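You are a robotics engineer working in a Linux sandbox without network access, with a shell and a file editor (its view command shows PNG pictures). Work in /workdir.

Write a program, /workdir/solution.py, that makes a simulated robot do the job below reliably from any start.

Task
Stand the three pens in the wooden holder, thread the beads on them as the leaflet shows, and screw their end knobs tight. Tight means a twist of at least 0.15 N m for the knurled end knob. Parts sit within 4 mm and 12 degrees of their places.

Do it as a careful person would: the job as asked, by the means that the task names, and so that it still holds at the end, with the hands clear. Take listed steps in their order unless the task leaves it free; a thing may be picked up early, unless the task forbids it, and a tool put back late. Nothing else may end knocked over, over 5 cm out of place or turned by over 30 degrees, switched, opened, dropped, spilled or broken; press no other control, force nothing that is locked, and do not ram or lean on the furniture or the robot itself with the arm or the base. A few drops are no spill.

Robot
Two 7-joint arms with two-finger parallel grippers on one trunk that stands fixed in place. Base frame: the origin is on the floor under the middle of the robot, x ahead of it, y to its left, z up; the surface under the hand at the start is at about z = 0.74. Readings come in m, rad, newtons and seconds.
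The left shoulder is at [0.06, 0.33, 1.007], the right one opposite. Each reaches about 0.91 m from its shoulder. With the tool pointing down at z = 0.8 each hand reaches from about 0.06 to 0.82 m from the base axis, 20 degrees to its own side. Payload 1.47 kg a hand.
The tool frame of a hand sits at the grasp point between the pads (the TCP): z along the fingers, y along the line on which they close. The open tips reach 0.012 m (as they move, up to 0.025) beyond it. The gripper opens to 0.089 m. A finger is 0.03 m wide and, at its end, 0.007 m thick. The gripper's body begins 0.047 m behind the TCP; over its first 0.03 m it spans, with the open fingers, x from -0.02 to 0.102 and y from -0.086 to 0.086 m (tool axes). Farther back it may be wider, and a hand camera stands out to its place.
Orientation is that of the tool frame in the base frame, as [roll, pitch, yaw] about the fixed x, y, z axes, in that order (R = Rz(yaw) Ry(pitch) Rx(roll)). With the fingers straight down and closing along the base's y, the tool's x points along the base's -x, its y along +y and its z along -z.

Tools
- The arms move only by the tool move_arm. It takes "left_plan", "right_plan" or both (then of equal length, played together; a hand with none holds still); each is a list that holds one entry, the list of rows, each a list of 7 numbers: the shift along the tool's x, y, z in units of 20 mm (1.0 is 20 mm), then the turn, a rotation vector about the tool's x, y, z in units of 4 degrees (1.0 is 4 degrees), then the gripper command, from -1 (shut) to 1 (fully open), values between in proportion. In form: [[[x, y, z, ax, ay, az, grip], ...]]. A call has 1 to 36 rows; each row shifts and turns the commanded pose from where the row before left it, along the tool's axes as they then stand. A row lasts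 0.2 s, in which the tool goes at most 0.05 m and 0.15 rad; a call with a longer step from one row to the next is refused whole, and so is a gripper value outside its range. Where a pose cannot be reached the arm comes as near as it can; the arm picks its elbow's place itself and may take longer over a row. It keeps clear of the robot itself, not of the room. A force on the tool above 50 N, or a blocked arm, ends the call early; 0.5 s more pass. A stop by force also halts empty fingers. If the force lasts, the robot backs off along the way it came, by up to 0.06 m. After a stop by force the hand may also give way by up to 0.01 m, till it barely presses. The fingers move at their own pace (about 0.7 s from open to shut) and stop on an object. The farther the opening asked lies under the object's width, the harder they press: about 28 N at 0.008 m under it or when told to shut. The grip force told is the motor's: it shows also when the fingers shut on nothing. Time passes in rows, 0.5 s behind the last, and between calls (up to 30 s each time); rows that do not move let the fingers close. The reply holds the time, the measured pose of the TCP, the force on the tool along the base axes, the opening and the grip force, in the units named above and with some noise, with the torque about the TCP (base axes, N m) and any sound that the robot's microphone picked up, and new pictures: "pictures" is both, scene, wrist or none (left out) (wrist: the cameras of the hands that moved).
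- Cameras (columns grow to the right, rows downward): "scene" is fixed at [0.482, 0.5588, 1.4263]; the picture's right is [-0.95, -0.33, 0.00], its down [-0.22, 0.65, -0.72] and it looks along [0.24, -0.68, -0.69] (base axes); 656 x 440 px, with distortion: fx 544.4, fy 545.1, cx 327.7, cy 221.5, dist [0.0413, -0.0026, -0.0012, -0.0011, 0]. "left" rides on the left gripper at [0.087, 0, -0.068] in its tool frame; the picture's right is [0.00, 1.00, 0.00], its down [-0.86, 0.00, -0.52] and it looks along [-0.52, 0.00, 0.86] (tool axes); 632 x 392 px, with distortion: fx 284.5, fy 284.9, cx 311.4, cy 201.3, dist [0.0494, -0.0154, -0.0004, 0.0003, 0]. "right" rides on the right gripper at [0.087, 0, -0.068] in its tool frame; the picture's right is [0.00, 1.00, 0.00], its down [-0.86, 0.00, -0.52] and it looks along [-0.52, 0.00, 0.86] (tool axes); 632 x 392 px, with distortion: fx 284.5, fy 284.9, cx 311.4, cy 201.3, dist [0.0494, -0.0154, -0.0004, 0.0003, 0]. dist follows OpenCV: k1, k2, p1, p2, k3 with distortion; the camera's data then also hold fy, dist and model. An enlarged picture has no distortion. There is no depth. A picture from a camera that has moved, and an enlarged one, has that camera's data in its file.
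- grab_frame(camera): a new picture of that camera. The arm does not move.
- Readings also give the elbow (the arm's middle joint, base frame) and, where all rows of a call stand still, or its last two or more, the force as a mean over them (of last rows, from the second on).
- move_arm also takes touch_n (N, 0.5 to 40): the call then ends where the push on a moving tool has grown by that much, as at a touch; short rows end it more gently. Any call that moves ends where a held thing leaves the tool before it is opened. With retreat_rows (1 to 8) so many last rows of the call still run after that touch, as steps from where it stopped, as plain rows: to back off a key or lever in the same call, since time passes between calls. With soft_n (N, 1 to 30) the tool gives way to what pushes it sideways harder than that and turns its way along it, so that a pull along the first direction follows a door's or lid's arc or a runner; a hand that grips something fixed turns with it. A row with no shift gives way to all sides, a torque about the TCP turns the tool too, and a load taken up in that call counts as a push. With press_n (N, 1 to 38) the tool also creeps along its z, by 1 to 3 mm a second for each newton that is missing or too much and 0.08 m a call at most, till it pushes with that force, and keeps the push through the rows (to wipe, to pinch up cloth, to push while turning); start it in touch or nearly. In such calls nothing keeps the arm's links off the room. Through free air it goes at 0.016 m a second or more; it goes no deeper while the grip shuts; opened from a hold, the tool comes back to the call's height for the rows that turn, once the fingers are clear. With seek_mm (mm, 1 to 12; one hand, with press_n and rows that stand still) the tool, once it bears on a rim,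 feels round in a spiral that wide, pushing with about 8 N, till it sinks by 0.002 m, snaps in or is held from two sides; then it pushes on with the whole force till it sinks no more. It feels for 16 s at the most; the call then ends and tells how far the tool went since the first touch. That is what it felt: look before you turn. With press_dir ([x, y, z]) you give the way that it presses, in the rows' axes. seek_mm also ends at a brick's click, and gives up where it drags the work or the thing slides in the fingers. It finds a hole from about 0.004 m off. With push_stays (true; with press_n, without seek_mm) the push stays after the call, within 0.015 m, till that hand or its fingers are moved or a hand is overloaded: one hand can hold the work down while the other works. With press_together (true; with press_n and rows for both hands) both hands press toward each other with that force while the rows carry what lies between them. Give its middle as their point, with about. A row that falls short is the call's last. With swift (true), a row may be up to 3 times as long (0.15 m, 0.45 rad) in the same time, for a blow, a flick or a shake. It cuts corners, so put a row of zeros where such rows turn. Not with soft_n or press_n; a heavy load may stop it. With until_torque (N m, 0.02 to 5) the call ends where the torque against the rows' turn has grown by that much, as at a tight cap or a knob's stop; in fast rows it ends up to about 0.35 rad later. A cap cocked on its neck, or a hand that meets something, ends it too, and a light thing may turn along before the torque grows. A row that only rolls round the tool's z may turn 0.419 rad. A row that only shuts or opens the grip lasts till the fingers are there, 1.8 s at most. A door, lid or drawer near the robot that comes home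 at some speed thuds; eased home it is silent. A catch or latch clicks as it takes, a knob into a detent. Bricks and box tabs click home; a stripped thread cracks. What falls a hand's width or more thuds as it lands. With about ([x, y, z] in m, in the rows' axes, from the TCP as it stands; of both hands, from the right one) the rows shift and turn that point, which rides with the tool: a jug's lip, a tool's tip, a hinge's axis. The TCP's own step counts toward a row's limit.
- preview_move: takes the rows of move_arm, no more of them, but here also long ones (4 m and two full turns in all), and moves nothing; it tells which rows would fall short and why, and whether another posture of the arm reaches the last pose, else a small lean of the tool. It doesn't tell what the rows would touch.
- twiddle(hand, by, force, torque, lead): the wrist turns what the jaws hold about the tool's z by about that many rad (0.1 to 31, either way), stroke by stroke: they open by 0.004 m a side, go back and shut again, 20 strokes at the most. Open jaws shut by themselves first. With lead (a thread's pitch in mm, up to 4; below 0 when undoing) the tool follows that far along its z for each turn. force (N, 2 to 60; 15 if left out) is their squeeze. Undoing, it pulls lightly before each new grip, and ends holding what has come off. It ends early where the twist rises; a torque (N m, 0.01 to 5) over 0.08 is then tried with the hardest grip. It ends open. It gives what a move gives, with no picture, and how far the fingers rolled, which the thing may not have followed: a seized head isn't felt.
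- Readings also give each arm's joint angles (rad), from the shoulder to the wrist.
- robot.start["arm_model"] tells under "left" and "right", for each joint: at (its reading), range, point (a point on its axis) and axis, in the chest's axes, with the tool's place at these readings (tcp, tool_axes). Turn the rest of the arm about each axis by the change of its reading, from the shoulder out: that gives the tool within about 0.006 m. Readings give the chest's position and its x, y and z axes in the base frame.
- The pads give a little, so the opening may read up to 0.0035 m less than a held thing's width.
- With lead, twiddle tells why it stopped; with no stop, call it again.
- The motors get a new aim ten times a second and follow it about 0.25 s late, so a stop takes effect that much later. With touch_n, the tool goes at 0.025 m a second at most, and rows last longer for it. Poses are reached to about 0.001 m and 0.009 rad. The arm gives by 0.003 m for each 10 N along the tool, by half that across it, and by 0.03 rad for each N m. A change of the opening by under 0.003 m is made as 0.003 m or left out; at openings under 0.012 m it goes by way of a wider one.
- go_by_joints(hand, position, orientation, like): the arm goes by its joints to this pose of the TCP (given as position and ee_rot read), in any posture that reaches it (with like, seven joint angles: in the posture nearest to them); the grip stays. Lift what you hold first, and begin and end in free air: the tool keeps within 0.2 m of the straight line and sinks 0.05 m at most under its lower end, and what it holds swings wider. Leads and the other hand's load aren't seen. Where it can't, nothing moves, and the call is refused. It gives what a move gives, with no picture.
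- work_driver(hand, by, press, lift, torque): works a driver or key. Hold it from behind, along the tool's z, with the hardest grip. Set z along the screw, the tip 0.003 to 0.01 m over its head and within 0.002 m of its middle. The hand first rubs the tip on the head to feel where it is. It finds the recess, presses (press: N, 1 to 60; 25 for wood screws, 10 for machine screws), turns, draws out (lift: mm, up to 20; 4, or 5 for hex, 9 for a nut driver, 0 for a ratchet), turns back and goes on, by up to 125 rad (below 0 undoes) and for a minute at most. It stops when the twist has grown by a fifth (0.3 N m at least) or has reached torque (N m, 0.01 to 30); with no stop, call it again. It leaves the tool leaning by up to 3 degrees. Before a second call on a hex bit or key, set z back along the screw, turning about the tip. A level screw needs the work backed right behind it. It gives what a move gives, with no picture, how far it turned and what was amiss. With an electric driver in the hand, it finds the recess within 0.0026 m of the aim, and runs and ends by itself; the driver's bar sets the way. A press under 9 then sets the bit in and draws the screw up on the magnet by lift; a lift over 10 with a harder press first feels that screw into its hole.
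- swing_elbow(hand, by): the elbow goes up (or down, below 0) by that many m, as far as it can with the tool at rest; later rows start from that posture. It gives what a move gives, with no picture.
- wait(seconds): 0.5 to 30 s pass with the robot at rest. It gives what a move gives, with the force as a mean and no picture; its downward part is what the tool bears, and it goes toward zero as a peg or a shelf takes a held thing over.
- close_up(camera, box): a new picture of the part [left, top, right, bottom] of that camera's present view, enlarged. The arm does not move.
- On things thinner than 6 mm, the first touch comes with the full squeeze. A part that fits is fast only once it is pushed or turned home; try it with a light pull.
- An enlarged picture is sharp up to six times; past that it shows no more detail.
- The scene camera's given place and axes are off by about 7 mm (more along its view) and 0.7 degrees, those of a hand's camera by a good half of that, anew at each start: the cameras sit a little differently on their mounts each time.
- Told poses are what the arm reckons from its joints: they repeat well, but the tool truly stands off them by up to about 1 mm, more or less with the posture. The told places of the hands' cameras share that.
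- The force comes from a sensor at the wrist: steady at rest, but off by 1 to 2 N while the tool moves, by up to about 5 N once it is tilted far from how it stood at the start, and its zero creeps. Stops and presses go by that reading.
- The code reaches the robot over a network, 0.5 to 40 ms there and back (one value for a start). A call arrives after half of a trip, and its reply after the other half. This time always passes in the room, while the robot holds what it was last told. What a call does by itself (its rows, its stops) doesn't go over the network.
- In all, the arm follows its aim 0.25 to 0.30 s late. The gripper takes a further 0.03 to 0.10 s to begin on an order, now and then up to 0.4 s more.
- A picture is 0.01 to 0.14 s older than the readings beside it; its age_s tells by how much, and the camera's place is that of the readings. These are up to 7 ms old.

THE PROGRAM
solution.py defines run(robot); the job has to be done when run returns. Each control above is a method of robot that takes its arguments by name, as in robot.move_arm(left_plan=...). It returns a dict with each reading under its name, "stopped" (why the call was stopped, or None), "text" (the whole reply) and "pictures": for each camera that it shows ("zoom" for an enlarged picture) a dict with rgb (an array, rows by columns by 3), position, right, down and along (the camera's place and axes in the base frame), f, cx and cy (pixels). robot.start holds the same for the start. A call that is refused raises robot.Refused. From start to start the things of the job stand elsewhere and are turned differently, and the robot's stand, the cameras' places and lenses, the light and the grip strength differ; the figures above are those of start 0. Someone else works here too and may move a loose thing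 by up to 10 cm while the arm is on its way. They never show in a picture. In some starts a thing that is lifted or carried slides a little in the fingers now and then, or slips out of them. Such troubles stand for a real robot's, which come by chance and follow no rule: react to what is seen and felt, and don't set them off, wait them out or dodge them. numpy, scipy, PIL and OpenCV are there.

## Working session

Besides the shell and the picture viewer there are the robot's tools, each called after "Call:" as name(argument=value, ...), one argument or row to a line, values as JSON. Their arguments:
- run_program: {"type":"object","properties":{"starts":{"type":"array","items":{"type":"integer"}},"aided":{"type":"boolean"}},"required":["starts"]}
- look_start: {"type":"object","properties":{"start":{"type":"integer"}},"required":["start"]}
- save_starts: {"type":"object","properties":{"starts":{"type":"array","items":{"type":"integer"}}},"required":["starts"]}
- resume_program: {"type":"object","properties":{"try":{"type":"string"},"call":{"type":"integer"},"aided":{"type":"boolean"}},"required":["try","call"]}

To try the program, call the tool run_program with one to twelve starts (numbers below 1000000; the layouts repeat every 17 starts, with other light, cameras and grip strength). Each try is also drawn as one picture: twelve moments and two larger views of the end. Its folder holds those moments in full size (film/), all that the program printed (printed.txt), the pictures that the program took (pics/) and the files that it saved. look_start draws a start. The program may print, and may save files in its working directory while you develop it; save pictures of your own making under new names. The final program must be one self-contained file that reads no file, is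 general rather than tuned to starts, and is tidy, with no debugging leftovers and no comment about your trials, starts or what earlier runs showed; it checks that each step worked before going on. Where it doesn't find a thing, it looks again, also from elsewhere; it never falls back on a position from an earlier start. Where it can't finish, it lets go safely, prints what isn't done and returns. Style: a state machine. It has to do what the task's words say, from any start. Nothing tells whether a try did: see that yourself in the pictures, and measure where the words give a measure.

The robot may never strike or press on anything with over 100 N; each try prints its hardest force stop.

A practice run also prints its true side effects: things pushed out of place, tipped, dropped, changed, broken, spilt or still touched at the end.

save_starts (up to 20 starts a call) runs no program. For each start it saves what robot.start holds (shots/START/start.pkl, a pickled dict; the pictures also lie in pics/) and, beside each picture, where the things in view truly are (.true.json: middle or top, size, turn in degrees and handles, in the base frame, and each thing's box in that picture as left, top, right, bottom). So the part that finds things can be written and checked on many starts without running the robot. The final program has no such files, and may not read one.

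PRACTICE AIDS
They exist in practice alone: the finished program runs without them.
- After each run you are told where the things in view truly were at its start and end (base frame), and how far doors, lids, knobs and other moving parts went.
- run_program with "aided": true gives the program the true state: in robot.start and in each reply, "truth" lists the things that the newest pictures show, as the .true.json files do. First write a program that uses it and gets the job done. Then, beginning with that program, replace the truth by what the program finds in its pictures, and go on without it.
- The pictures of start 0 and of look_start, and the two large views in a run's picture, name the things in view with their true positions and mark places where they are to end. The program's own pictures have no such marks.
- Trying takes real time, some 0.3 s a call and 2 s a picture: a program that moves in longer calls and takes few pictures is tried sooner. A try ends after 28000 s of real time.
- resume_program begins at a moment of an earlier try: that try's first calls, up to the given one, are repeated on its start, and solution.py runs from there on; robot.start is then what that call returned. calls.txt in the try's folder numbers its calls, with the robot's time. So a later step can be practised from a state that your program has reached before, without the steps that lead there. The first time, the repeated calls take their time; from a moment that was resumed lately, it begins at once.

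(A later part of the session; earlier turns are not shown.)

```bash
cd /workdir && cat dev/p7_job.py
```

```text
# ------------------------------------------------------------------ the job

TOUCH = 4.0                 # N
SNUG = 0.09                 # N m
TIGHT = 0.16                # N m, with a margin over the 0.15 that is asked
KNOB_GRIP = 17.5 * MM       # the TCP's height over the knob's middle, with the fingertips on the knob alone
LOW_KNOB_GRIPS = np.array([14.5, 14.0, 13.5]) * MM      # and with them on the top bead's shoulder too
SWING = 150 * DEG           # how far the wrist turns to each side
BARREL_GRIP = HOLDER_TOP + 0.03
MOST_SLIDE = 14 * MM        # how far a pen may be left to slide home by itself
CLUTTER_TOP = TABLE + 0.068
BARE_STRIP = 0.435          # the table is free of clutter up to this x
NUDGES = np.array([[0, 0, 0], [0, 0, 0], [1, 0, 0], [-1, 0, 0], [0, 1, 0], [0, -1, 0]]) * 1.3 * MM
MOST_TROUBLES = 9           # for one step


class Job(Bench):
    """The state machine. Each state is a method that gives the next state or raises Trouble."""

    def __init__(self, robot):
        super().__init__(robot)
        self.part = None
        self.ready = False          # the holder is at the work spot and both cameras are calibrated
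        self.troubles = 0

    def run(self, state=None):
        state = state or self.survey
        while state:
            try:
                state = state()
            except Trouble as trouble:
                print(f'Trouble: {trouble}.')
                self.troubles += 1
                state = self.recover if self.troubles <= MOST_TROUBLES else self.give_up

    # ---- the holder

    def survey(self):
        """Look over the table and learn its colour in each camera."""
        for hand in self.hands:
            hand.opening = 0.02
            self.park(hand)
            hand.go(Pose([0.54, 0.2 * hand.side, 0.99], tool_axes(0, 25 * DEG)))
            view = hand.look()
            patch = np.mgrid[0.36:0.5:0.01, -0.3:0.3:0.01, TABLE:1].reshape(3, -1).T
            hand.table = np.median(view.colours(patch), 0)
        return self.find_holder

    def find_holder(self):
        far, near = (0.58, 31), (0.42, 15)
        for x, pitch in (near, far, (0.5, 20)) if self.ready else (far, near, (0.6, 45)):
            for hand in (self.right, self.left):
                self.use(hand)
                self.travel(hand, Pose([x, 0.08 * hand.side, 0.99], tool_axes(0, pitch * DEG)), 0.95)
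                holder = spot_holder(hand.look())
                if holder:
                    self.accept_holder(holder)
                    self.holder_lost = False
                    return self.next_part if self.ready else self.fetch_holder
        raise Trouble('the holder is not in sight')

    def fetch_holder(self):
        """Set the holder down near the robot, where both hands reach it from above and from the side."""
        if self.holder_is_handy():
            return self.calibrate
        spot = self.clear_spot(self.hand, WORK_SPOT, HOLDER_SIZE,
                               (np.arange(-15, 11, 5) * MM, np.arange(-70, 71, 10) * MM))
        hand, grip, goal = self.plan_carry(spot)
        self.use(hand)
        self.calibrate_on_holder(hand, hand.outward(self.holder.p))
        hand.opening = FULL_OPENING
        self.travel(hand, (self.holder * grip).shifted(UP * 0.055))
        self.track_holder(hand)
        hand.go((self.holder * grip).shifted(UP * 0.035))
        hand.go(self.holder * grip, step=0.005, touch_n=8)
        hand.grip(0)
        if abs(hand.width - HOLDER_SIZE[1]) > 4 * MM:
            raise Trouble('the holder is not in the fingers')
        lift = UP * 0.03
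        between = Pose(0.3 * self.holder.p + 0.7 * goal.p, self.holder.R)
        hand.go(hand.aim.shifted(lift), step=0.006)
        hand.go((between * grip).shifted(lift), (goal * grip).shifted(lift), step=0.02)
        hand.move((goal * grip).shifted(-3 * MM * UP), step=0.004, touch_n=TOUCH + 2)
        hand.grip(FULL_OPENING)
        hand.rise(HOLDER_TOP + 0.06)
        self.holder = goal
        self.track_holder(hand, np.inf)
        if not self.holder_is_handy():
            raise Trouble('the holder has not come to the work spot')
        return self.calibrate

    def calibrate(self):
        """Calibrate both cameras at the work spot and tell the holder's front by its lettering."""
        ink = {1: 0.0, -1: 0.0}
        for hand in (self.hand, self.other(self.hand)):
            self.use(hand)
            for view in self.calibrate_on_holder(hand, self.row):
                aside = self.holder.local(view.eye)[1]
                if abs(aside) > 0.08:
                    side = int(np.sign(aside))
                    ink[side] = max(ink[side], lettering(view, self.holder, side))
        print('   ink', ink)  #DBG
        if max(ink.values()) < 1.5 * min(ink.values()):
            raise Trouble('the lettering of the holder was not seen')
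        if ink[1] > ink[-1]:
            self.holder = self.holder * upright([0, 0, 0], np.pi)
        # The pens go in from the near end on, so that the hand never passes one that stands.
        self.parts[:3] = sorted(self.parts[:3], key=lambda pen: self.on_axis(pen, TABLE)[0])
        self.ready, self.troubles = True, 0
        return self.next_part

    # ---- fetching a part

    def next_part(self):
        part = next((part for part in self.parts if not part.done), None)
        if part is not self.part:
            self.part, self.troubles = part, 0
        if part is None:
            return self.finish
        if not self.parts[0].placed and not self.holder_is_handy():
            self.ready = False
            return self.fetch_holder
        for hand in self.hands:
            if hand.held:
                self.use(hand)
                return self.after_pick()
        return self.check_part if part.placed else self.find_part

    def find_part(self):
        part = self.part
        for hand, point in self.lookouts(part):
            pitch = np.interp(point[0], (0.5, 0.7), (5, 20)) * DEG
            pose = hand.viewpoint(at_height(point, TABLE), hand.outward(point) / 2, 0.30, down=-0.2, pitch=pitch)
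            if pose is None:
                continue
            self.use(hand)
            hand.opening = 0.02
            self.travel(hand, pose)
            hand.unwind()
            sightings = self.see_turned(hand, part, point) if part.shape else self.see_pen(hand, part)
            for part.pose, part.view in sightings:
                for taker in (hand, self.other(hand)) if part.shape else self.hands:
                    if self.grasp_for(taker, part):
                        self.note_place(part)
                        self.use(taker)
                        return self.pick_turned if part.shape else self.pick_pen
        self.troubles += 3
        raise Trouble(f'the {part.name} is nowhere in sight and in reach')

    def pick_pen(self):
        hand, part = self.hand, self.part
        hand.opening = 0.026
        self.travel(hand, hand.raised(self.grasp_for(hand, part), part.pose.p[2] + 0.04))
        self.refit_pen(hand, part)
        grasp = self.grasp_for(hand, part)
        if grasp is None:
            raise Trouble(f'the {part.name} cannot be reached')
        hand.go(grasp.shifted(UP * 0.02))
        hand.go(grasp, step=0.004, touch_n=TOUCH + 2)
        self.refit_pen(hand, part)
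        hand.grip(0)
        if not 10.5 * MM < hand.width < 15 * MM:
            raise Trouble(f'the {part.name} is not in the fingers')
        held = hand.pose.inverse() * part.pose
        hand.held = Pose(held.p * [1, 0, 1], frame_along(held.axis * [1, 0, 1], [0, 0, -1]))
        hand.rise(LOW_TRAVEL + 0.01)
        return self.after_pick()

    def pick_turned(self):
        hand, part = self.hand, self.part
        hand.opening = 2 * (part.shape.radius + PICK_PLAY)
        grip = self.turned_grasp(hand, part).shifted(-part.pose.p)
        azimuth, obstacles = hand.azimuth(grip.shifted(part.pose.p)), self.obstacles()
        print('   grasp', hand.name, round(azimuth / DEG), grip.local([0, 0, 0]) / MM, grip.axis)  #DBG
        part.tried.append(azimuth)
        overheads = [grip.shifted(part.pose.p - OVERHEAD * heading(azimuth) + UP * z) for z in (0.035, 0.09, 0.17)]
        self.travel(hand, next((pose for pose in overheads
                                if hand.can_reach(pose) and hand.clearance(pose, obstacles) > 0.01), None))
        overhead = self.refit_turned(hand, part)
        self.travel(hand, grip.shifted(part.pose.p + UP * 0.024), TABLE + 0.05)
        self.refit_turned(hand, part, overhead)
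        grasp = grip.shifted(part.pose.p)
        hand.go(grasp.shifted(UP * 0.017), settle=0)
        if hand.move(grasp, step=0.004, touch_n=TOUCH) and hand.pose.p[2] > grasp.p[2] + 1.5 * MM:
            raise Trouble(f'the fingers met something beside the {part.name}')
        hand.grip(0)
        if abs(hand.width - 2 * part.shape.radius + MM) > 3.5 * MM:
            raise Trouble(f'the {part.name} is not in the fingers')
        held = hand.pose.inverse() * part.pose
        if part.shape is not KNOB and held.axis[0] < -0.8:
            held = other_way_up(held)
        hand.held, part.tried = Pose(held.p * [1, 0, 1], held.R), []
        hand.rise(LOW_TRAVEL)
        return self.after_pick()

    def after_pick(self):
        """The state that suits the way in which the hand holds the part."""
        hand, part = self.hand, self.part
        axis = hand.held.axis
        if hand.unsure:
            return self.lay_down
        if part.shape is None:
            return self.stand_pen if hand is self.left and axis[0] > 0.9 and -0.45 < axis[2] < 0.06 else self.lay_down
        if axis[2] > -0.88:
            return self.lay_down
        return self.start_knob if part.shape is KNOB else self.thread_bead

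    def lay_down(self):
        """Set the held part on the bare table, a bead or knob as upright as can be, to take it anew."""
        hand, part = self.hand, self.part
        self.troubles += 1
        if part.shape:
            shifts = np.arange(-20, 61, 10) * MM, np.arange(0, 101, 10) * MM * hand.side
            wanted = upright([0.37, self.holder.p[1] + 0.13 * hand.side, TABLE])
            spot = self.clear_spot(hand, wanted, [0.05, 0.05], shifts)
            tilt = np.arctan2(hand.held.axis[0], -hand.held.axis[2])
            pitch = np.clip(tilt + 2 * np.pi * (tilt < -2), -12 * DEG, 63 * DEG)
            azimuth = -100 * DEG * hand.side if pitch > 25 * DEG else 0.0
            axes = tool_axes(azimuth, pitch)
            if pitch > 25 * DEG:
                self.come_sideways(hand, at_height(spot.p, 0.88), azimuth)
            corners = hand.held(part.shape.surface[::7])
        else:
            shifts = np.arange(-20, 61, 10) * MM, np.arange(0, 81, 10) * MM
            spot = self.clear_spot(hand, upright([0.39, self.holder.p[1] + 0.18, TABLE], 60 * DEG), [0.16, 0.05], shifts)
            way = np.sign(hand.held.axis[0])
            azimuth = 60 * DEG if way > 0 else -120 * DEG if hand is self.left else 180 * DEG
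            axes = tool_axes(azimuth, np.clip(np.arcsin(way * hand.held.axis[2]), -0.25, 0.25))
            corners = hand.held(np.vstack([hexagon(12 * MM, z) for z in BARREL] + [[0, 0, 0], [0, 0, PEN_LENGTH]]))
        corners = np.vstack([corners, [[x, 0, FINGERTIP + MM] for x in (-0.015, 0.015)]]) @ axes.T
        down = Pose(spot.p - at_height(axes @ [hand.held.p[0] * bool(part.shape), 0, GRIP_DEPTH], corners[:, 2].min()), axes)
        self.travel(hand, down.shifted(UP * 0.02))
        hand.move(down.shifted(-MM * UP), step=0.003, touch_n=TOUCH)
        hand.grip(hand.width + 2 * PLAY)
        hand.held, hand.unsure, part.near = None, False, spot.p
        hand.go(hand.aim.shifted(UP * 0.03), step=0.006)
        self.withdraw(hand)
        return self.find_part if self.troubles <= MOST_TROUBLES else self.give_up

    # ---- pens

    def seated_pen_pose(self, hand):
        """The tool pose with the held pen home in its hole, the hand coming from its own side.

        The barrel's corners meet those of the hole, unless the wrist would then hang low among
        the other things on the table; it is then brought over the bare strip at the front.
        """
        pen = min((upright(self.on_axis(self.part, PEN_SEATED), self.row + k * 60 * DEG) for k in range(6)),
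                  key=lambda pen: abs(wrap(bearing((pen * hand.held.inverse()).axis) + 115 * DEG)))
        for spin in np.arange(0, 46, 2) * DEG:
            pose = pen * upright([0, 0, 0], spin) * hand.held.inverse()
            wrist = pose([0, 0, -WRIST_BACK])
            if wrist[2] + MOST_SLIDE > CLUTTER_TOP + WRIST_RADIUS or wrist[0] < BARE_STRIP - WRIST_RADIUS:
                break
        return pose

    def beside_hole(self, part):
        """Where the left hand waits, and from where it looks, when it works on that hole."""
        azimuth = self.row - 120 * DEG
        return self.on_axis(part, 0.87) - 0.115 * heading(azimuth) + [0.05, 0, 0], azimuth

    def stand_pen(self):
        hand, part = self.hand, self.part
        depth = HOLDER_TOP - PEN_SEATED
        waiting, azimuth = self.beside_hole(part)
        self.come_sideways(hand, waiting, azimuth)
        self.track_holder(hand)
        hand.go(Pose(waiting, self.seated_pen_pose(hand).R))
        hand.lift_elbow(0.42)
        self.measure_pen(hand, part)
        if self.after_pick() != self.stand_pen:
            return self.lay_down
        hand.go(self.seated_pen_pose(hand).shifted(UP * (depth + 0.018)))
        self.measure_pen(hand, part)
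        hole = self.holder * Pose(HOLES[part.hole])
        fit = Fit([hand.look(hole.p, 0.06)], hole_outline, hole, spread(2, 2, 0.1, 0.01, 1), behind_fingers)
        print('   hole', (fit.pose.p - hole.p) / MM, round(fit.share, 2), fit.count, hand.read('joint angles'))  #DBG
        if fit.count > 8 and fit.share < 0.3:
            raise Trouble('the hole is not under the pen')
        seated = self.seated_pen_pose(hand)
        # A hand that lies nearly level stays clear of the table and lets the pen slide the last bit.
        short = np.clip(max(TABLE + 0.028 - seated([BODY_BLOCK[0], 0, BODY_BLOCK[5]])[2],
                            CLUTTER_TOP + WRIST_RADIUS - seated([0, 0, -WRIST_BACK])[2]), 0, MOST_SLIDE)
        hand.go(seated.shifted(UP * (depth + 0.003)), step=0.01)
        part.placed = True
        stopped = hand.move(seated.shifted(UP * short), step=0.003, touch_n=TOUCH)
        print('   seated', stopped and stopped[:20], round(short / MM), round(bearing(seated.axis) / DEG), (hand.pose.p - seated.p) / MM, hand.read('contact_force'))  #DBG
        height = hand.pose.p[2] - seated.p[2]
        if height > ON_RIM + 6 * MM or (height > short + 2 * MM and not self.rock_pen(hand, part)):
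            raise Trouble(f'the {part.name} does not go into its hole')
        hand.grip(0.03)
        hand.held = None
        hand.go((hand.aim * Pose([0, 0, -0.035])).shifted(UP * 0.03), step=0.012)
        hand.go(Pose(waiting, seated.R), Pose(waiting, tool_axes(azimuth, 45 * DEG)))
        return self.check_part

    def rock_pen(self, hand, part):
        """With the barrel caught on the hole's rim, hold the pen loosely and circle till it slides home."""
        middle = hand.aim
        hand.grip(0.017)
        for radius in np.array([3, 4, 3, 4, 5]) * MM:
            hand.go(*[middle.shifted(radius * heading(k * np.pi / 4)) for k in range(9)], middle)
            if self.see_standing(hand, part):
                return True
        hand.grip(0)
        return False

    # ---- beads and knobs

    def over_rod(self, hand, rod, gap):
        """The tool pose that holds the part upright, with its foot that far above the rod's top."""
        axes = tool_axes(self.row)
        axis = axes @ hand.held.axis
        axes = turn(unit(np.cross(axis, UP)) * angle_between(axis, UP)) @ axes
        return Pose(rod + UP * (gap + PART_HEIGHT / 2) - axes @ hand.held.p, axes)

    def bring_over_rod(self, hand, part):
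        """Bring the held part just over its rod; gives the rod's top."""
        aside = 7 * NUDGES[self.troubles % len(NUDGES)] - OVERHEAD * heading(self.row)
        self.travel(hand, self.over_rod(hand, self.on_axis(part, ROD_TOP) + aside, 0.028))
        self.track_holder(hand)
        rod = self.see_rod(hand, part) + NUDGES[part.misses % len(NUDGES)]
        for gaps, step in (((0.02, 0.008), 0.015), ((0.003,), 0.005)):
            self.measure_turned(hand, part)
            if self.after_pick() == self.lay_down:
                raise Trouble(f'the {part.name} has tipped in the fingers')
            hand.go(*[self.over_rod(hand, rod, gap) for gap in gaps], step=step)
        print('   miss', (hand.pose.p - self.over_rod(hand, rod, 0).p) / MM)  #DBG
        part.placed = True
        return rod

    def thread_bead(self):
        hand, part = self.hand, self.part
        rod = self.bring_over_rod(hand, part)
        if hand.move(self.over_rod(hand, rod, -7 * MM), step=0.002, settle=0, touch_n=TOUCH):
            part.misses += 1
            raise Trouble(f'the {part.name} does not go onto the rod')
        home = self.over_rod(hand, self.on_axis(part, ROD_TOP), part.seat - PART_HEIGHT / 2 - ROD_TOP)
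        touched = (hand.move(home.shifted(2 * MM * UP), step=0.005, settle=0, touch_n=TOUCH + 2)
                   or hand.move(home.shifted(-5 * MM * UP), step=0.0015, touch_n=TOUCH))
        print('   home', touched and touched[:20], (hand.pose.p - home.p) / MM, hand.read('contact_force'))  #DBG
        if not touched and hand.holding:
            raise Trouble(f'there is no pen under the {part.name}')
        hand.grip(2 * (part.shape.radius + PLAY))
        hand.held = None
        hand.rise(ROD_TOP + FINGERTIP + 0.025)
        return self.check_part

    def start_knob(self):
        """Put the knob on the rod's end and turn it till its thread has taken."""
        hand, part = self.hand, self.part
        rod = self.bring_over_rod(hand, part)
        hand.move(self.over_rod(hand, rod, -6 * MM), step=0.001, settle=0, touch_n=3)
        depth = self.over_rod(hand, rod, 0).p[2] - hand.pose.p[2]
        print('   depth', round(depth / MM, 2), (hand.pose.p - self.over_rod(hand, rod, 0).p) / MM)  #DBG
        if not (0.5 * MM < depth < 5 * MM and hand.holding and self.off_the_beads(hand, part) < 3 * MM):
            part.misses += 1
            raise Trouble('the knob does not go onto the rod')
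        start = hand.aim.shifted(-0.5 * MM * UP)
        axis = upright(start(hand.held.p))
        part.turned = min(np.pi, hand.twist(start) + 130 * DEG)
        hand.go(*[axis * upright([0, 0, 0], -angle) * axis.inverse() * start
                  for angle in np.linspace(0, part.turned, 8)[1:]])
        hand.grip(2 * (KNOB.radius + PLAY))
        hand.held = None
        hand.rise(ROD_TOP + FINGERTIP + 0.025)
        return self.check_part

    def hold_pen(self):
        """The right hand takes the barrel by its flats, so that the twist does not turn the holder."""
        hand, part = self.right, self.part
        self.use(hand)
        azimuth = self.row + 90 * DEG
        waiting = self.on_axis(part, 0.88) - 0.13 * heading(azimuth)
        hand.opening = 0.028
        self.come_sideways(hand, waiting, azimuth)
        self.track_holder(hand)
        axes = tool_axes(azimuth, 82 * DEG)
        grip = Pose(self.on_axis(part, BARREL_GRIP) - 0.015 * axes[:, 2], axes)
        hand.go(Pose(waiting, axes), grip * Pose([0, 0, -0.04]))
        hand.go(grip, step=0.005, touch_n=TOUCH + 2)
        hand.grip(0)
        print('   keeper', hand.width, hand.read('contact_force'), hand.read('joint angles'), hand.read('elbow'))  #DBG
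        if not 10 * MM < hand.width < 15 * MM:
            raise Trouble('the pen is not between the fingers')
        return self.run_down

    def on_knob(self, hand, height):
        """The tool pose at the start of a stroke, that high over the seated knob's middle."""
        point = self.part.pose.p + UP * height
        return Pose(point, tool_axes(hand.outward(point) + SWING))

    def stroke(self, height, torque):
        """Wind back, take the knob and turn it; tells whether it withstood that torque."""
        hand = self.left
        hand.roll(hand.twist(hand.aim) - SWING)
        hand.go(self.on_knob(hand, height), step=0.004, touch_n=TOUCH + 2)
        hand.grip(0)
        width = hand.width
        if abs(width - 2 * KNOB.radius) > 4 * MM:
            raise Trouble('the knob is not between the fingers')
        turned, stopped = hand.roll(2 * SWING, push=THREAD_PITCH, until_torque=torque)
        print('   stroke', round(height / MM, 1), torque, 'turned', round(turned / DEG), round(self.part.turned + turned, 1), stopped and stopped[28:60], 'w', width, hand.width, 'z', round((hand.pose.p[2] - self.part.seat) / MM, 1), hand.read('ft_torque')[2], hand.read('contact_force'), hand.read('grasp_force'), knob_truth(self))  #DBG
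        hand.grip(2 * (KNOB.radius + PLAY))
        self.part.turned += turned
        return bool(stopped) and 'torque' in stopped and width < 2 * KNOB.radius + MM

    def run_down(self):
        """The left hand turns the knob stroke by stroke till it meets the beads."""
        hand = self.hand = self.left
        part = self.part
        part.pose = upright(self.on_axis(part, part.seat))
        hand.opening = 2 * (KNOB.radius + PLAY)
        self.travel(hand, self.on_knob(hand, 0.045), 0.94)
        knob = self.see_threaded(hand, part)
        if knob is None:
            raise Trouble('the knob is not on its pen')
        ray = knob.p - hand.camera.p
        part.pose = upright(at_height(knob.p + ray * (part.seat + part.proud - knob.p[2]) / ray[2], part.seat))
        last = part.turned + 1.6 * 2 * np.pi * THREAD_TRAVEL / THREAD_PITCH
        while part.turned < last:
            if self.stroke(KNOB_GRIP + part.proud, SNUG):
                return self.tighten_knob
        part.turned = 0.0
        raise Trouble('the knob does not run down')

    def tighten_knob(self):
        """Turn the knob home with the fingertips holding the top bead down, then try its twist."""
        for height in LOW_KNOB_GRIPS:
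            self.stroke(height, TIGHT)
        proved = any(self.stroke(KNOB_GRIP, TIGHT) for _ in range(3))
        if not proved:
            if not self.stroke(KNOB_GRIP, SNUG):
                raise Trouble('the knob does not come tight')
            print(f'The {self.part.name} is turned as far as it goes; the fingers slip before its twist is shown.')
        self.part.done = True
        self.left.rise(ROD_TOP + FINGERTIP + 0.05)
        self.park(self.left)
        self.withdraw(self.right)
        return self.next_part

    # ---- checks, troubles and the end

    def check_part(self):
        """See whether the part is where the leaflet has it."""
        part = self.part
        if part.shape:
            hand = self.hand
            self.use(hand)
            above = self.on_axis(part, ROD_TOP + FINGERTIP + 0.025)
            if norm(hand.aim.p - above) > 0.012:
                self.travel(hand, Pose(above, tool_axes(self.row)))
            part.placed = self.see_threaded(hand, part) is not None
        else:
            hand = self.left
            self.use(hand)
            waiting, azimuth = self.beside_hole(part)
            if norm(hand.aim.p - waiting) > 0.012:
                self.come_sideways(hand, waiting, azimuth)
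            self.track_holder(hand)
            part.placed = self.see_standing(hand, part)
            self.withdraw(hand)
        if not part.placed:
            part.near, part.turned = self.on_axis(part, TABLE), 0.0
            raise Trouble(f'the {part.name} is not in its place')
        if part.shape is KNOB:
            return self.hold_pen
        part.done = True
        return self.next_part

    def withdraw(self, hand):
        """Bring the hand out of whatever it was doing, into free air with the fingers down."""
        if hand.opening == 0 and not hand.held:
            if hand.width > 0.05:
                hand.move(hand.aim.shifted(-0.04 * UP), step=0.004, touch_n=TOUCH + 2)
            hand.grip(min(max(hand.width + 2.4 * PLAY, 0.028), FULL_OPENING))
        if hand.level:
            if hand.held or hand is self.left:
                hand.go(hand.aim.shifted(UP * max(0.0, (0.865 if hand.held else 0.84) - hand.aim.p[2])), step=0.008)
            if self.holder and norm((hand.aim.p - self.holder.p)[:2]) < 0.11:
                hand.back_off(0.07)
            hand.rise(0.88)
            hand.go(Pose(hand.aim.p, tool_axes(hand.azimuth(hand.aim))))
        elif self.holder and hand.clearance(hand.aim, self.obstacles()) < 0.02:
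            hand.rise(ROD_TOP + FINGERTIP + 0.03)
        else:
            hand.rise(LOW_TRAVEL + 0.01)

    def recover(self):
        """Take stock after a trouble: keep what is still held, get clear, and go on from what is seen."""
        for hand in self.hands:
            if hand.held and hand.holding:
                self.part.placed = False
            elif hand.held:
                self.part.near = hand.pose(hand.held.p if self.part.shape else [0, 0, 0])
                hand.held, hand.unsure = None, False
            self.withdraw(hand)
            if self.troubles > 2 or self.other(hand).level:
                self.park(hand)
        if not self.ready or self.holder_lost:
            return self.find_holder
        return self.next_part

    def give_up(self):
        """Set down what is held and leave the rest as it is."""
        for hand in self.hands:
            try:
                if hand.held and hand.holding:
                    self.withdraw(hand)
                    self.travel(hand, Pose([0.38, 0.2 * hand.side, LOW_TRAVEL], tool_axes(0.0)))
                    hand.move(hand.aim.shifted((TABLE + FINGERTIP - LOW_TRAVEL) * UP), step=0.003, touch_n=TOUCH)
                hand.held = None
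                self.withdraw(hand)
            except Trouble as trouble:
                print(f'Trouble: {trouble}.')
        return self.finish

    def finish(self):
        for hand in self.hands:
            try:
                self.park(hand)
            except Trouble as trouble:
                print(f'Trouble: {trouble}.')
        left_over = [part.name for part in self.parts if not part.done]
        print('Not done: ' + ', '.join(left_over) + '.' if left_over else 'All three pens are done.')
        return None


def run(robot):
    Job(robot).run()
```

```bash
cd /workdir && cat dev/p6_bench.py
```

```text
# ------------------------------------------------------------------ the leaflet

BEAD_LAYERS = ((ROUND, 'round', ('white', 'orange', 'green')),
               (FLOWER, 'flower', ('red', 'white', 'yellow')),
               (ROUND, 'round', ('yellow', 'blue', 'pink')))
ROD_TOP = PEN_SEATED + PEN_LENGTH
STACK_FOOT = PEN_SEATED + COLLAR_TOP
THREAD_PITCH = 0.5 * MM
THREAD_TRAVEL = 3 * MM      # from where a knob's thread takes to where it meets the beads


class Part:
    """One step of the leaflet: what goes into or onto which hole. A pen has no shape or layer."""

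    def __init__(self, name, colour, hole, shape=None, layer=None):
        self.name, self.colour, self.hole, self.shape, self.layer = name, colour, hole, shape, layer
        self.pose = None            # where it was last seen lying
        self.view = None            # and the picture of that
        self.near = None            # where to look for it first
        self.tried = []             # azimuths from which it could not be taken
        self.misses = 0             # how often it has missed its rod
        self.turned = 0.0           # how far a knob has been run down
        self.placed = False
        self.done = False

    @property
    def seat(self):
        """The height of a threaded part's middle."""
        return STACK_FOOT + (self.layer + 0.5) * PART_HEIGHT

    @property
    def proud(self):
        """How far a knob still is above that."""
        return max(0.0, THREAD_TRAVEL - THREAD_PITCH * self.turned / (2 * np.pi)) if self.shape is KNOB else 0.0


def leaflet_steps():
    pens = list(zip(HOLES, PEN_COLOURS))
    parts = [Part(f'{colour} pen', colour, hole) for hole, colour in pens]
    for layer, (shape, kind, colours) in enumerate(BEAD_LAYERS):
        parts += [Part(f'{colour} {kind} bead', colour, hole, shape, layer) for hole, colour in zip(HOLES, colours)]
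    return parts + [Part(f'knob of the {colour} pen', 'grey', hole, KNOB, 3) for hole, colour in pens]


# ------------------------------------------------------------------ the bench

WORK_SPOT = upright([0.415, 0.02, HOLDER_TOP], 16 * DEG)
LOW_TRAVEL = TABLE + 0.065
GRIP_DEPTH = 18 * MM        # how far past the TCP a bead's or knob's middle is held
OVERHEAD = 0.062            # with the hand this far back, its camera looks almost straight down on a thing
PARKED_JOINTS = (0.0, -0.1, 0.0, 2.1, 0.0, 1.0, -0.4)
PLAY = 5 * MM               # between an open finger and the thing
PICK_PLAY = 3 * MM          # and where a neighbour may be near


class Bench:
    """What the robot knows of the table, and how its hands look at it and get about on it."""

    def __init__(self, robot):
        self.left, self.right = self.hands = Hand(robot, 'left'), Hand(robot, 'right')
        self.hand = self.left
        self.parts = leaflet_steps()
        self.holder = None
        self.holder_lost = False

    def other(self, hand):
        return self.left if hand is self.right else self.right

    @property
    def row(self):
        """The direction of the holder's row of holes, away from the robot."""
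        return wrap(bearing(self.holder.R[:, 0]), np.pi)

    def on_axis(self, part, z):
        return at_height(self.holder(HOLES[part.hole]), z)

    # ---- getting about

    def obstacles(self):
        """Points (x, y, z, radius) that cover the holder and what stands in it."""
        grid = np.mgrid[-85:86:10, -37.5:38:12.5, -30:1:15].reshape(3, -1).T * MM
        points = [np.c_[self.holder(grid), np.zeros(len(grid))]]
        for part in self.parts:
            if part.placed and part.shape:
                points.append([[*self.on_axis(part, part.seat), part.shape.radius]])
            elif part.placed:
                points.append([[*self.on_axis(part, z), 8 * MM if z < STACK_FOOT - 5 * MM else 3 * MM]
                               for z in np.arange(HOLDER_TOP, ROD_TOP, 5 * MM)])
        return np.vstack(points)

    def use(self, hand):
        """Let that hand work, with the other one out of its way."""
        self.park(self.other(hand))
        self.hand = hand

    def park(self, hand):
        """Bring the hand aside by its joints, which keeps the elbow from swinging out."""
        spot = Pose([0.55, 0.3 * hand.side, 0.99], tool_axes(-25 * DEG * hand.side, 10 * DEG))
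        if norm(hand.aim.p - spot.p) > 0.02:
            hand.rise(spot.p[2])
            hand.unwind()
            if not hand.swing_to(spot, PARKED_JOINTS):
                hand.roll(hand.side * hand.read('joint angles')[6])
                self.travel(hand, spot)

    def travel(self, hand, target, floor=LOW_TRAVEL):
        """Go to the pose by the lowest way that keeps clear of the holder and the pens."""
        if target is None:
            raise Trouble('the place is out of reach')
        hand.lift_elbow()
        obstacles = self.obstacles() if self.holder else None
        for z in np.arange(floor, 0.98, 0.015):
            stops = hand.raised(hand.aim, z), hand.raised(target, z), target
            if obstacles is None:
                break
            gaps = [hand.clearance(pose, obstacles) for pose in hand.path(stops, 0.012)]
            if min(gaps) >= min(gaps[0], gaps[-1], 0.022) - MM:
                break
        if abs(target.p[1]) > 0.38:
            hand.go(*stops, touch_n=10)     # so far out, a wall or a basket may be in the way
        else:
            hand.go(*stops)

    def come_sideways(self, hand, point, azimuth):
        """Go to the point with the fingers down, then raise them halfway towards the azimuth.

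        Turning first and raising afterwards leaves the wrist above the hand, clear of the table.
        """
        self.travel(hand, Pose(point, tool_axes(azimuth)))
        hand.lift_elbow(0.37)
        hand.go(Pose(point, tool_axes(azimuth, 45 * DEG)))
        hand.lift_elbow(0.41)

    def clear_spot(self, hand, wanted, size, shifts):
        """The pose nearest to the wanted one at which a patch of that size is bare table."""
        aside = 0.5 * hand.side if hand.held else 0.0
        self.travel(hand, hand.viewpoint(at_height(wanted.p, TABLE), 0.0, 0.34, aside, -0.22, 10 * DEG))
        plan = Plan(hand.look(), TABLE, wanted.p - 0.22, wanted.p + 0.22, 2 * MM)
        busy = plan.edges() | ~plan.seen
        holder = plan.covered(np.vstack([holder_corners(self.holder, 0.02, z) for z in (0, -HOLDER_SIZE[2])]))
        busy = busy & ~holder if wanted is WORK_SPOT else busy | holder
        room = cv2.distanceTransform((~busy).astype(np.uint8), cv2.DIST_L2, 3) * plan.step
        patch = np.mgrid[-0.5:0.5:21j, -0.5:0.5:11j, 0:1].reshape(3, -1).T * [*size[:2], 0]

        def cost(shift):
            return norm(shift) + 20 * max(0.0, 0.014 - plan.at(room, wanted(patch) + shift).min())

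        best = min((np.array([x, y, 0.0]) for x, y in itertools.product(*shifts)), key=cost)
        print('   spot', best, round(cost(best), 3), plan.at(room, wanted(patch) + best).min())  #DBG
        if plan.at(room, wanted(patch) + best).min() < 2 * MM:
            raise Trouble('there is no bare place on the table')
        return wanted.shifted(best)

    # ---- the holder

    def calibrate_on_holder(self, hand, azimuth):
        """Look at the holes from several sides to learn how the camera sits; gives the pictures."""
        hand.opening = 0.02
        views = []
        for turned, distance, right in ((0, 0.28, 0), (0, 0.17, 0.6), (0, 0.17, -0.6), (-80, 0.16, 0), (80, 0.16, 0)):
            pose = hand.viewpoint(self.holder.p, azimuth + turned * DEG, distance, right)
            if pose:
                self.travel(hand, pose)
                views.append(hand.look(self.holder.p, 0.14))
        found = calibrate(views, self.holder)
        print('   calibration', hand.name, len(views), found and (found[0].p / MM, rotvec(found[0].R) / DEG, found[1].p, round(found[2] / MM, 2)))  #DBG
        if found is None or found[2] > 0.5 * MM:
            raise Trouble('the holes of the holder were not seen well')
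        hand.fix, holder, _ = found
        self.holder = upright(at_height(holder.p, HOLDER_TOP), bearing(holder.R[:, 0]))
        for view in views:
            view.pose = view.told * hand.fix
        return views

    def accept_holder(self, holder):
        """Take the new pose, keeping which end is which; gives how far the holder has moved."""
        before = self.holder or holder
        if holder.R[:, 0] @ before.R[:, 0] < 0:
            holder = holder * upright([0, 0, 0], np.pi)
        self.holder = holder
        return holder_shift(holder, before)

    def track_holder(self, hand, allowed=8 * MM):
        """Bring the holder's pose up to date from where the hand is."""
        holder = follow_holder(hand.look(), self.holder)
        if holder is None:
            self.holder_lost = True
            raise Trouble('the holder is not where it was')
        moved = self.accept_holder(holder)
        if moved > 1.5 * MM: print('   holder moved', round(moved / MM, 1))  #DBG
        if moved > allowed:
            raise Trouble('the holder was moved')

    def holder_is_handy(self):
        off = np.abs(self.holder.p - WORK_SPOT.p)
        return off[0] < 0.05 and off[1] < 0.1 and abs(self.row - bearing(WORK_SPOT.R[:, 0])) < 8 * DEG

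    def plan_carry(self, spot):
        """The easiest hand, grip (in the holder's axes) and end pose to bring the holder to the spot."""
        plans = []
        for hand, end, pitch, back, flip in itertools.product(
                self.hands, (0, np.pi), np.arange(0, 46, 15) * DEG, (0, 0.02, 0.04), (0, np.pi)):
            grip = Pose(-back * heading(end) - 7 * MM * UP, tool_axes(end, pitch))
            goal = spot * upright([0, 0, 0], flip)
            poses = [self.holder * grip, goal * grip]
            if all(hand.can_reach(pose.shifted(UP * lift)) for pose in poses for lift in (0, 0.06)):
                twists = [abs(hand.twist(pose)) for pose in poses]
                cost = pitch + 25 * back + 5 * hand.stretch(poses[0]) + 0.15 * sum(np.square(twists))
                plans.append((cost, hand, grip, goal))
        if not plans:
            raise Trouble('the holder is out of reach')
        return min(plans, key=lambda plan: plan[0])[1:]

    # ---- finding parts

    def lookouts(self, part):
        """Hands and the points to look at: where the part should be, its tray, then the whole table."""
        hand = self.right if part.shape in (ROUND, FLOWER) else self.left
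        if part.near is not None:
            x, y = np.clip(part.near[:2], (0.38, -0.32), (0.8, 0.32))
            for nearer in (0.0, 0.08):
                yield self.left if y > 0.05 else self.right if y < -0.05 else hand, np.array([x - nearer, y, TABLE])
        for x, y in ((0.62 if part.shape else 0.7, 0.22), (0.5, 0.28), (0.36, 0.14), (0.68, 0.0), (0.5, 0.0), (0.78, 0.25)):
            for who in (hand, self.other(hand)):
                yield who, np.array([x, y * who.side, TABLE])

    def note_place(self, part):
        """Remember where the part lies, as the place to look first for it and for those of its tray."""
        part.near = part.pose.p if part.shape else part.pose([0, 0, 0.07])
        for other in self.parts:
            if other.near is None and other.shape is KNOB:
                if not part.shape and other.hole == part.hole:
                    other.near = part.pose([0, 0, -0.035])
            elif other.near is None and bool(other.shape) == bool(part.shape):
                other.near = part.near

    def hidden_by_pens(self, eye, point):
        """Whether a standing pen or its beads are in front of that point."""
        tops = self.obstacles()
        tops = tops[tops[:, 3] > 0]
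        aside = np.linalg.norm(np.cross(tops[:, :3] - eye, unit(point - eye)), axis=1)
        return bool(np.any(aside < tops[:, 3] + 2 * MM))

    def see_pen(self, hand, part):
        """Each pose at which the pen seems to lie, with the picture of it."""
        for middle, yaw in pen_spots(hand.look(), part.colour):
            if self.hidden_by_pens(hand.camera.p, middle) or not within_reach(middle):
                continue
            view = hand.look(middle, 0.19)
            fit = max((fit_lying_pen(view, lying_pen(view.on_level(view.project(middle), z), yaw + half))
                       for half in (0, np.pi) for z in (PEN_ON_RAILS, TABLE + 7 * MM)), key=lambda fit: fit.share)
            if rod_contrast(view, end_for_end(fit.pose)) > rod_contrast(view, fit.pose):
                fit = fit_lying_pen(view, end_for_end(fit.pose))
            print('   candidate', middle, fit.pose.p, fit.pose.axis, rounded(fit.support), round(rod_contrast(view, fit.pose), 2))  #DBG
            if (fit.support.get('barrel', 0) > 0.5 and rod_contrast(view, fit.pose) > 0.08
                    and pen_colour(view, fit.pose) == part.colour):
                yield fit.pose, view

    def candidates(self, hand, part, around):
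        if part.shape is KNOB:
            yield from filter(within_reach, outline_spots(hand.look(around, 0.15), KNOB))
        yield from likely_spots(hand.look(), part.colour)

    def see_turned(self, hand, part, around):
        """Each pose at which the bead or knob seems to lie, with the picture of it."""
        tried = []
        for spot in self.candidates(hand, part, around):
            if self.hidden_by_pens(hand.camera.p, spot) or any(norm(spot - old) < 8 * MM for old in tried):
                continue
            tried.append(spot)
            view = hand.look(spot, 0.08)
            pose = identify(view, part.shape, spot)
            if pose and (part.shape is KNOB or colour_at(view, pose.p) == part.colour):
                upside_down = part.shape is not KNOB and pose.axis[2] < 0
                yield (other_way_up(pose) if upside_down else pose), view

    # ---- planning grasps

    def pen_grasp(self, hand, pen, backwards=False):
        """The tool pose on a lying pen, or None. It leans so that the wrist is high once the pen is upright."""
        on_rails = pen([0, 0, 0.05])[2] > PEN_ON_RAILS - 4 * MM
        along, depth, most = (55 * MM, 15 * MM, 12) if on_rails else (66 * MM, 20 * MM, 2)
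        way = -pen.axis if backwards else pen.axis
        obstacles = self.obstacles()
        for lean in np.arange(most, -2, -1) * DEG:
            axes = tool_axes(bearing(way), np.arcsin(way[2]) - lean)
            grasp = Pose(pen([0, 0, along]) - axes[:, 2] * depth, axes)
            if hand.can_reach(grasp, 3 * MM) and hand.clearance(grasp, obstacles, 0.026) > 2 * MM:
                return grasp
        return None

    def turned_grasp(self, hand, part):
        """The best tool pose on a bead or knob, or None. A toppled one is taken by the fingers' corners."""
        pose, radius = part.pose, part.shape.radius
        usual = hand.outward(pose.p) / 2
        if pose.axis[2] > 0.9:
            azimuths = bearing(pose.R[:, 0]) + (18 + np.arange(10) * 36) * DEG
            azimuths = azimuths if part.shape.petals else usual + np.arange(24) * 15 * DEG
            ways = itertools.product(azimuths, (0.0, 9 * MM, -9 * MM), np.array([0, 10, -10, 20]) * DEG)
        elif pose.axis[2] < -0.9:
            ways = itertools.product(usual + np.arange(12) * 30 * DEG, [-10 * MM], [0.0])
        else:
            ends = (1, -1) if part.shape is not KNOB and pose.axis[2] < 0.35 else (1,)
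            ways = [(bearing(end * pose.axis), -10 * MM, 0.0) for end in ends]
        plan = Plan(part.view, pose.p[2], pose.p - 0.04, pose.p + 0.04, 0.5 * MM)
        busy = plan.sharp_edges() & ~plan.covered(pose(1.25 * part.shape.surface[::23]))
        ends = np.array([[x, side * (radius + PICK_PLAY + y), FINGERTIP] for x in np.linspace(-17, 17, 19) * MM
                         for y in np.linspace(-1, 11, 7) * MM for side in (1, -1)])
        floor = pose(part.shape.surface)[:, 2].min() + 2 * MM
        obstacles, best = self.obstacles(), (np.inf, None)
        for azimuth, aside, pitch in ways:
            axes = tool_axes(azimuth, pitch)
            grasp = Pose(pose.p - axes @ [aside, 0, GRIP_DEPTH], axes)
            lift = max(0.0, floor - grasp(ends)[:, 2].min())
            grasp = grasp * Pose([0, 0, -lift])
            cost = (0.25 * abs(wrap(azimuth - usual)) + 60 * abs(aside) + 4 * abs(pitch)
                    + 6 * np.sqrt(plan.at(busy, grasp(ends)).mean())
                    + 2 * sum(abs(wrap(azimuth - old, np.pi)) < 25 * DEG for old in part.tried))
            if (cost < best[0] and lift < 4 * MM and hand.can_reach(grasp)
                    and hand.clearance(grasp, obstacles, 2 * (radius + PICK_PLAY)) > 2 * MM):
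                best = cost, grasp
        return best[1]

    def grasp_for(self, hand, part):
        if part.shape:
            return self.turned_grasp(hand, part)
        return self.pen_grasp(hand, part.pose) or self.pen_grasp(hand, part.pose, backwards=True)

    # ---- measuring

    def refit_pen(self, hand, part):
        view = hand.look(part.pose([0, 0, 0.065]), 0.15)
        fit = fit_lying_pen(view, part.pose)
        print('   pen', (fit.pose.p - part.pose.p) / MM, rounded(fit.support))  #DBG
        if fit.support.get('barrel', 0) < 0.5 or rod_contrast(view, fit.pose) < rod_contrast(view, end_for_end(fit.pose)):
            raise Trouble(f'the {part.name} is not where it was')
        part.pose = fit.pose

    def refit_turned(self, hand, part, earlier=None):
        """Bring a lying part's pose up to date, with an earlier picture for its height; gives the picture."""
        view = hand.look(part.pose.p, 0.04)
        standing = part.pose.axis[2] > 0.9
        fit = fit_resting(view, part.shape, part.pose.p, [part.pose.R], 4 * MM if earlier else 8 * MM)
        print('   part', (fit.pose.p - part.pose.p) / MM, fit.pose.p / MM, fit.pose.axis, round(fit.match, 2))  #DBG
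        if fit.match < 0.4:
            raise Trouble(f'the {part.name} is not where it was')
        if earlier:
            unsure = spread(2, 2, 2, 0.2 if standing else 5, 5 if part.shape.petals else 0.01)
            fit = Fit([earlier, view], part.shape, fit.pose, unsure, behind_fingers, reaches=(12, 7, 4, 3, 2))
        part.pose = upright(fit.pose.p, bearing(fit.pose.R[:, 0])) if standing else fit.pose
        return view

    def measure_pen(self, hand, part):
        """Bring up to date how the pen lies in the fingers."""
        view = hand.look()
        was = view.tool * hand.held
        rolled = np.interp(hand.width / MM, (12.0, 12.9, 13.4), (30, 20, 0)) * DEG
        start, _ = search(view, pen_outline, was * upright([0, 0, 0], rolled), spread(3, 0.5, 6, 0.01, 0.01), 12 * MM,
                          behind_fingers)
        unsure = [2 * MM, MM, 5 * MM, 0.5 * DEG, 5 * DEG, 2 * DEG]
        fit = Fit([view], pen_outline, start, unsure, behind_fingers, reaches=(10, 7, 4, 3, 2))
        d = was.inverse() * fit.pose  #DBG
        print('   held pen', d.p / MM, rotvec(d.R) / DEG, rounded(fit.support), hand.width)  #DBG
        if fit.share < 0.4 or not hand.holding:
            hand.unsure = True
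            raise Trouble(f'the {part.name} has slid in the fingers')
        held = view.tool.inverse() * fit.pose
        hand.held = Pose(held.p, frame_along(held.axis, [0, 0, -1]))

    def measure_turned(self, hand, part):
        """Bring up to date how the bead or knob sits in the fingers."""
        view = hand.look(hand.pose(hand.held.p), 0.04)
        fit = fit_held(view, part.shape, view.tool * hand.held)
        held = view.tool.inverse() * fit.pose
        print('   held', held.p / MM, hand.held.p / MM, held.axis, round(fit.match, 2), hand.width)  #DBG
        if fit.match < 0.4 or not hand.holding:
            hand.unsure = True
            raise Trouble(f'the {part.name} has slid in the fingers')
        # One picture tells the direction well and the distance poorly, so the least slide is assumed.
        ray = unit(held.p - view.tool.local(view.eye))
        slid = (held.p - hand.held.p) * [1, 0, 1]
        doubt = 1 / (1 + (0.3 + norm(np.cross(slid, ray)) / MM) ** 2)
        tilted = angle_between(held.axis, hand.held.axis) > 3.5 * DEG
        hand.held = Pose(held.p - doubt * (slid @ ray) * ray, held.R if tilted else hand.held.R)

    def see_rod(self, hand, part):
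        """Where the top of the part's rod is."""
        guess = upright(self.on_axis(part, ROD_TOP))
        view = hand.look(guess.p, 0.03)

        def outline(eye):
            return rod_outline(eye, min(ROD_TOP - part.seat + PART_HEIGHT / 2, 15 * MM))

        pose, _ = search(view, outline, guess, spread(3, 3, 0.01, 0.01, 0.01), 7 * MM)
        fit = Fit([view], outline, pose, spread(1, 1, 0.1, 1, 0.01), reaches=(4, 3, 2))
        print('   rod', (fit.pose.p - guess.p) / MM, rounded(fit.support))  #DBG
        if fit.share < 0.66:
            raise Trouble('the rod is not in sight')
        return fit.pose.p

    def off_the_beads(self, hand, part):
        """How far the held knob is from the axis of the bead beneath it."""
        beneath = at_height(hand.pose(hand.held.p), part.seat - PART_HEIGHT)
        view = hand.look(beneath, 0.045)
        fit = fit_resting(view, ROUND, beneath, ROUND.standing(), 6 * MM)
        print('   beneath', (view.on_level(view.project(fit.pose.p), beneath[2]) - beneath) / MM, rounded(fit.support))  #DBG
        return norm(view.on_level(view.project(fit.pose.p), beneath[2]) - beneath)

    def see_standing(self, hand, part):
        """Whether a pen stands home in the part's hole, and not on its rim."""
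        pen = Pose(self.on_axis(part, PEN_SEATED), self.holder.R)
        view = hand.look(pen([0, 0, 0.085]), 0.13)
        home, caught = (fit_standing_pen(view, pen.shifted(UP * z)) for z in (0.0, ON_RIM))
        print('   standing', (home.pose.p - pen.p) / MM, rounded(home.support), (caught.pose.p - pen.p) / MM, rounded(caught.support))  #DBG
        collar = home.support.get('collar', 0)
        return home.support.get('barrel', 0) > 0.55 and collar > max(0.55, caught.support.get('collar', 0))

    def see_threaded(self, hand, part):
        """The pose of the bead or knob on its rod, or None. In doubt the hand looks from further sides."""
        seat = self.on_axis(part, part.seat + part.proud)
        aside = np.copysign(70 * DEG, hand.twist(hand.aim))
        for angle in (0.0, aside, aside):
            hand.roll(angle)
            fit = fit_resting(hand.look(seat, 0.045), part.shape, seat, part.shape.standing(), 6 * MM)
            print('   threaded', (fit.pose.p - seat) / MM, round(fit.match, 2), rounded(fit.support))  #DBG
            if fit.match > 0.45 and norm(fit.pose.p - seat) < 8 * MM:
                return fit.pose
        return None
```

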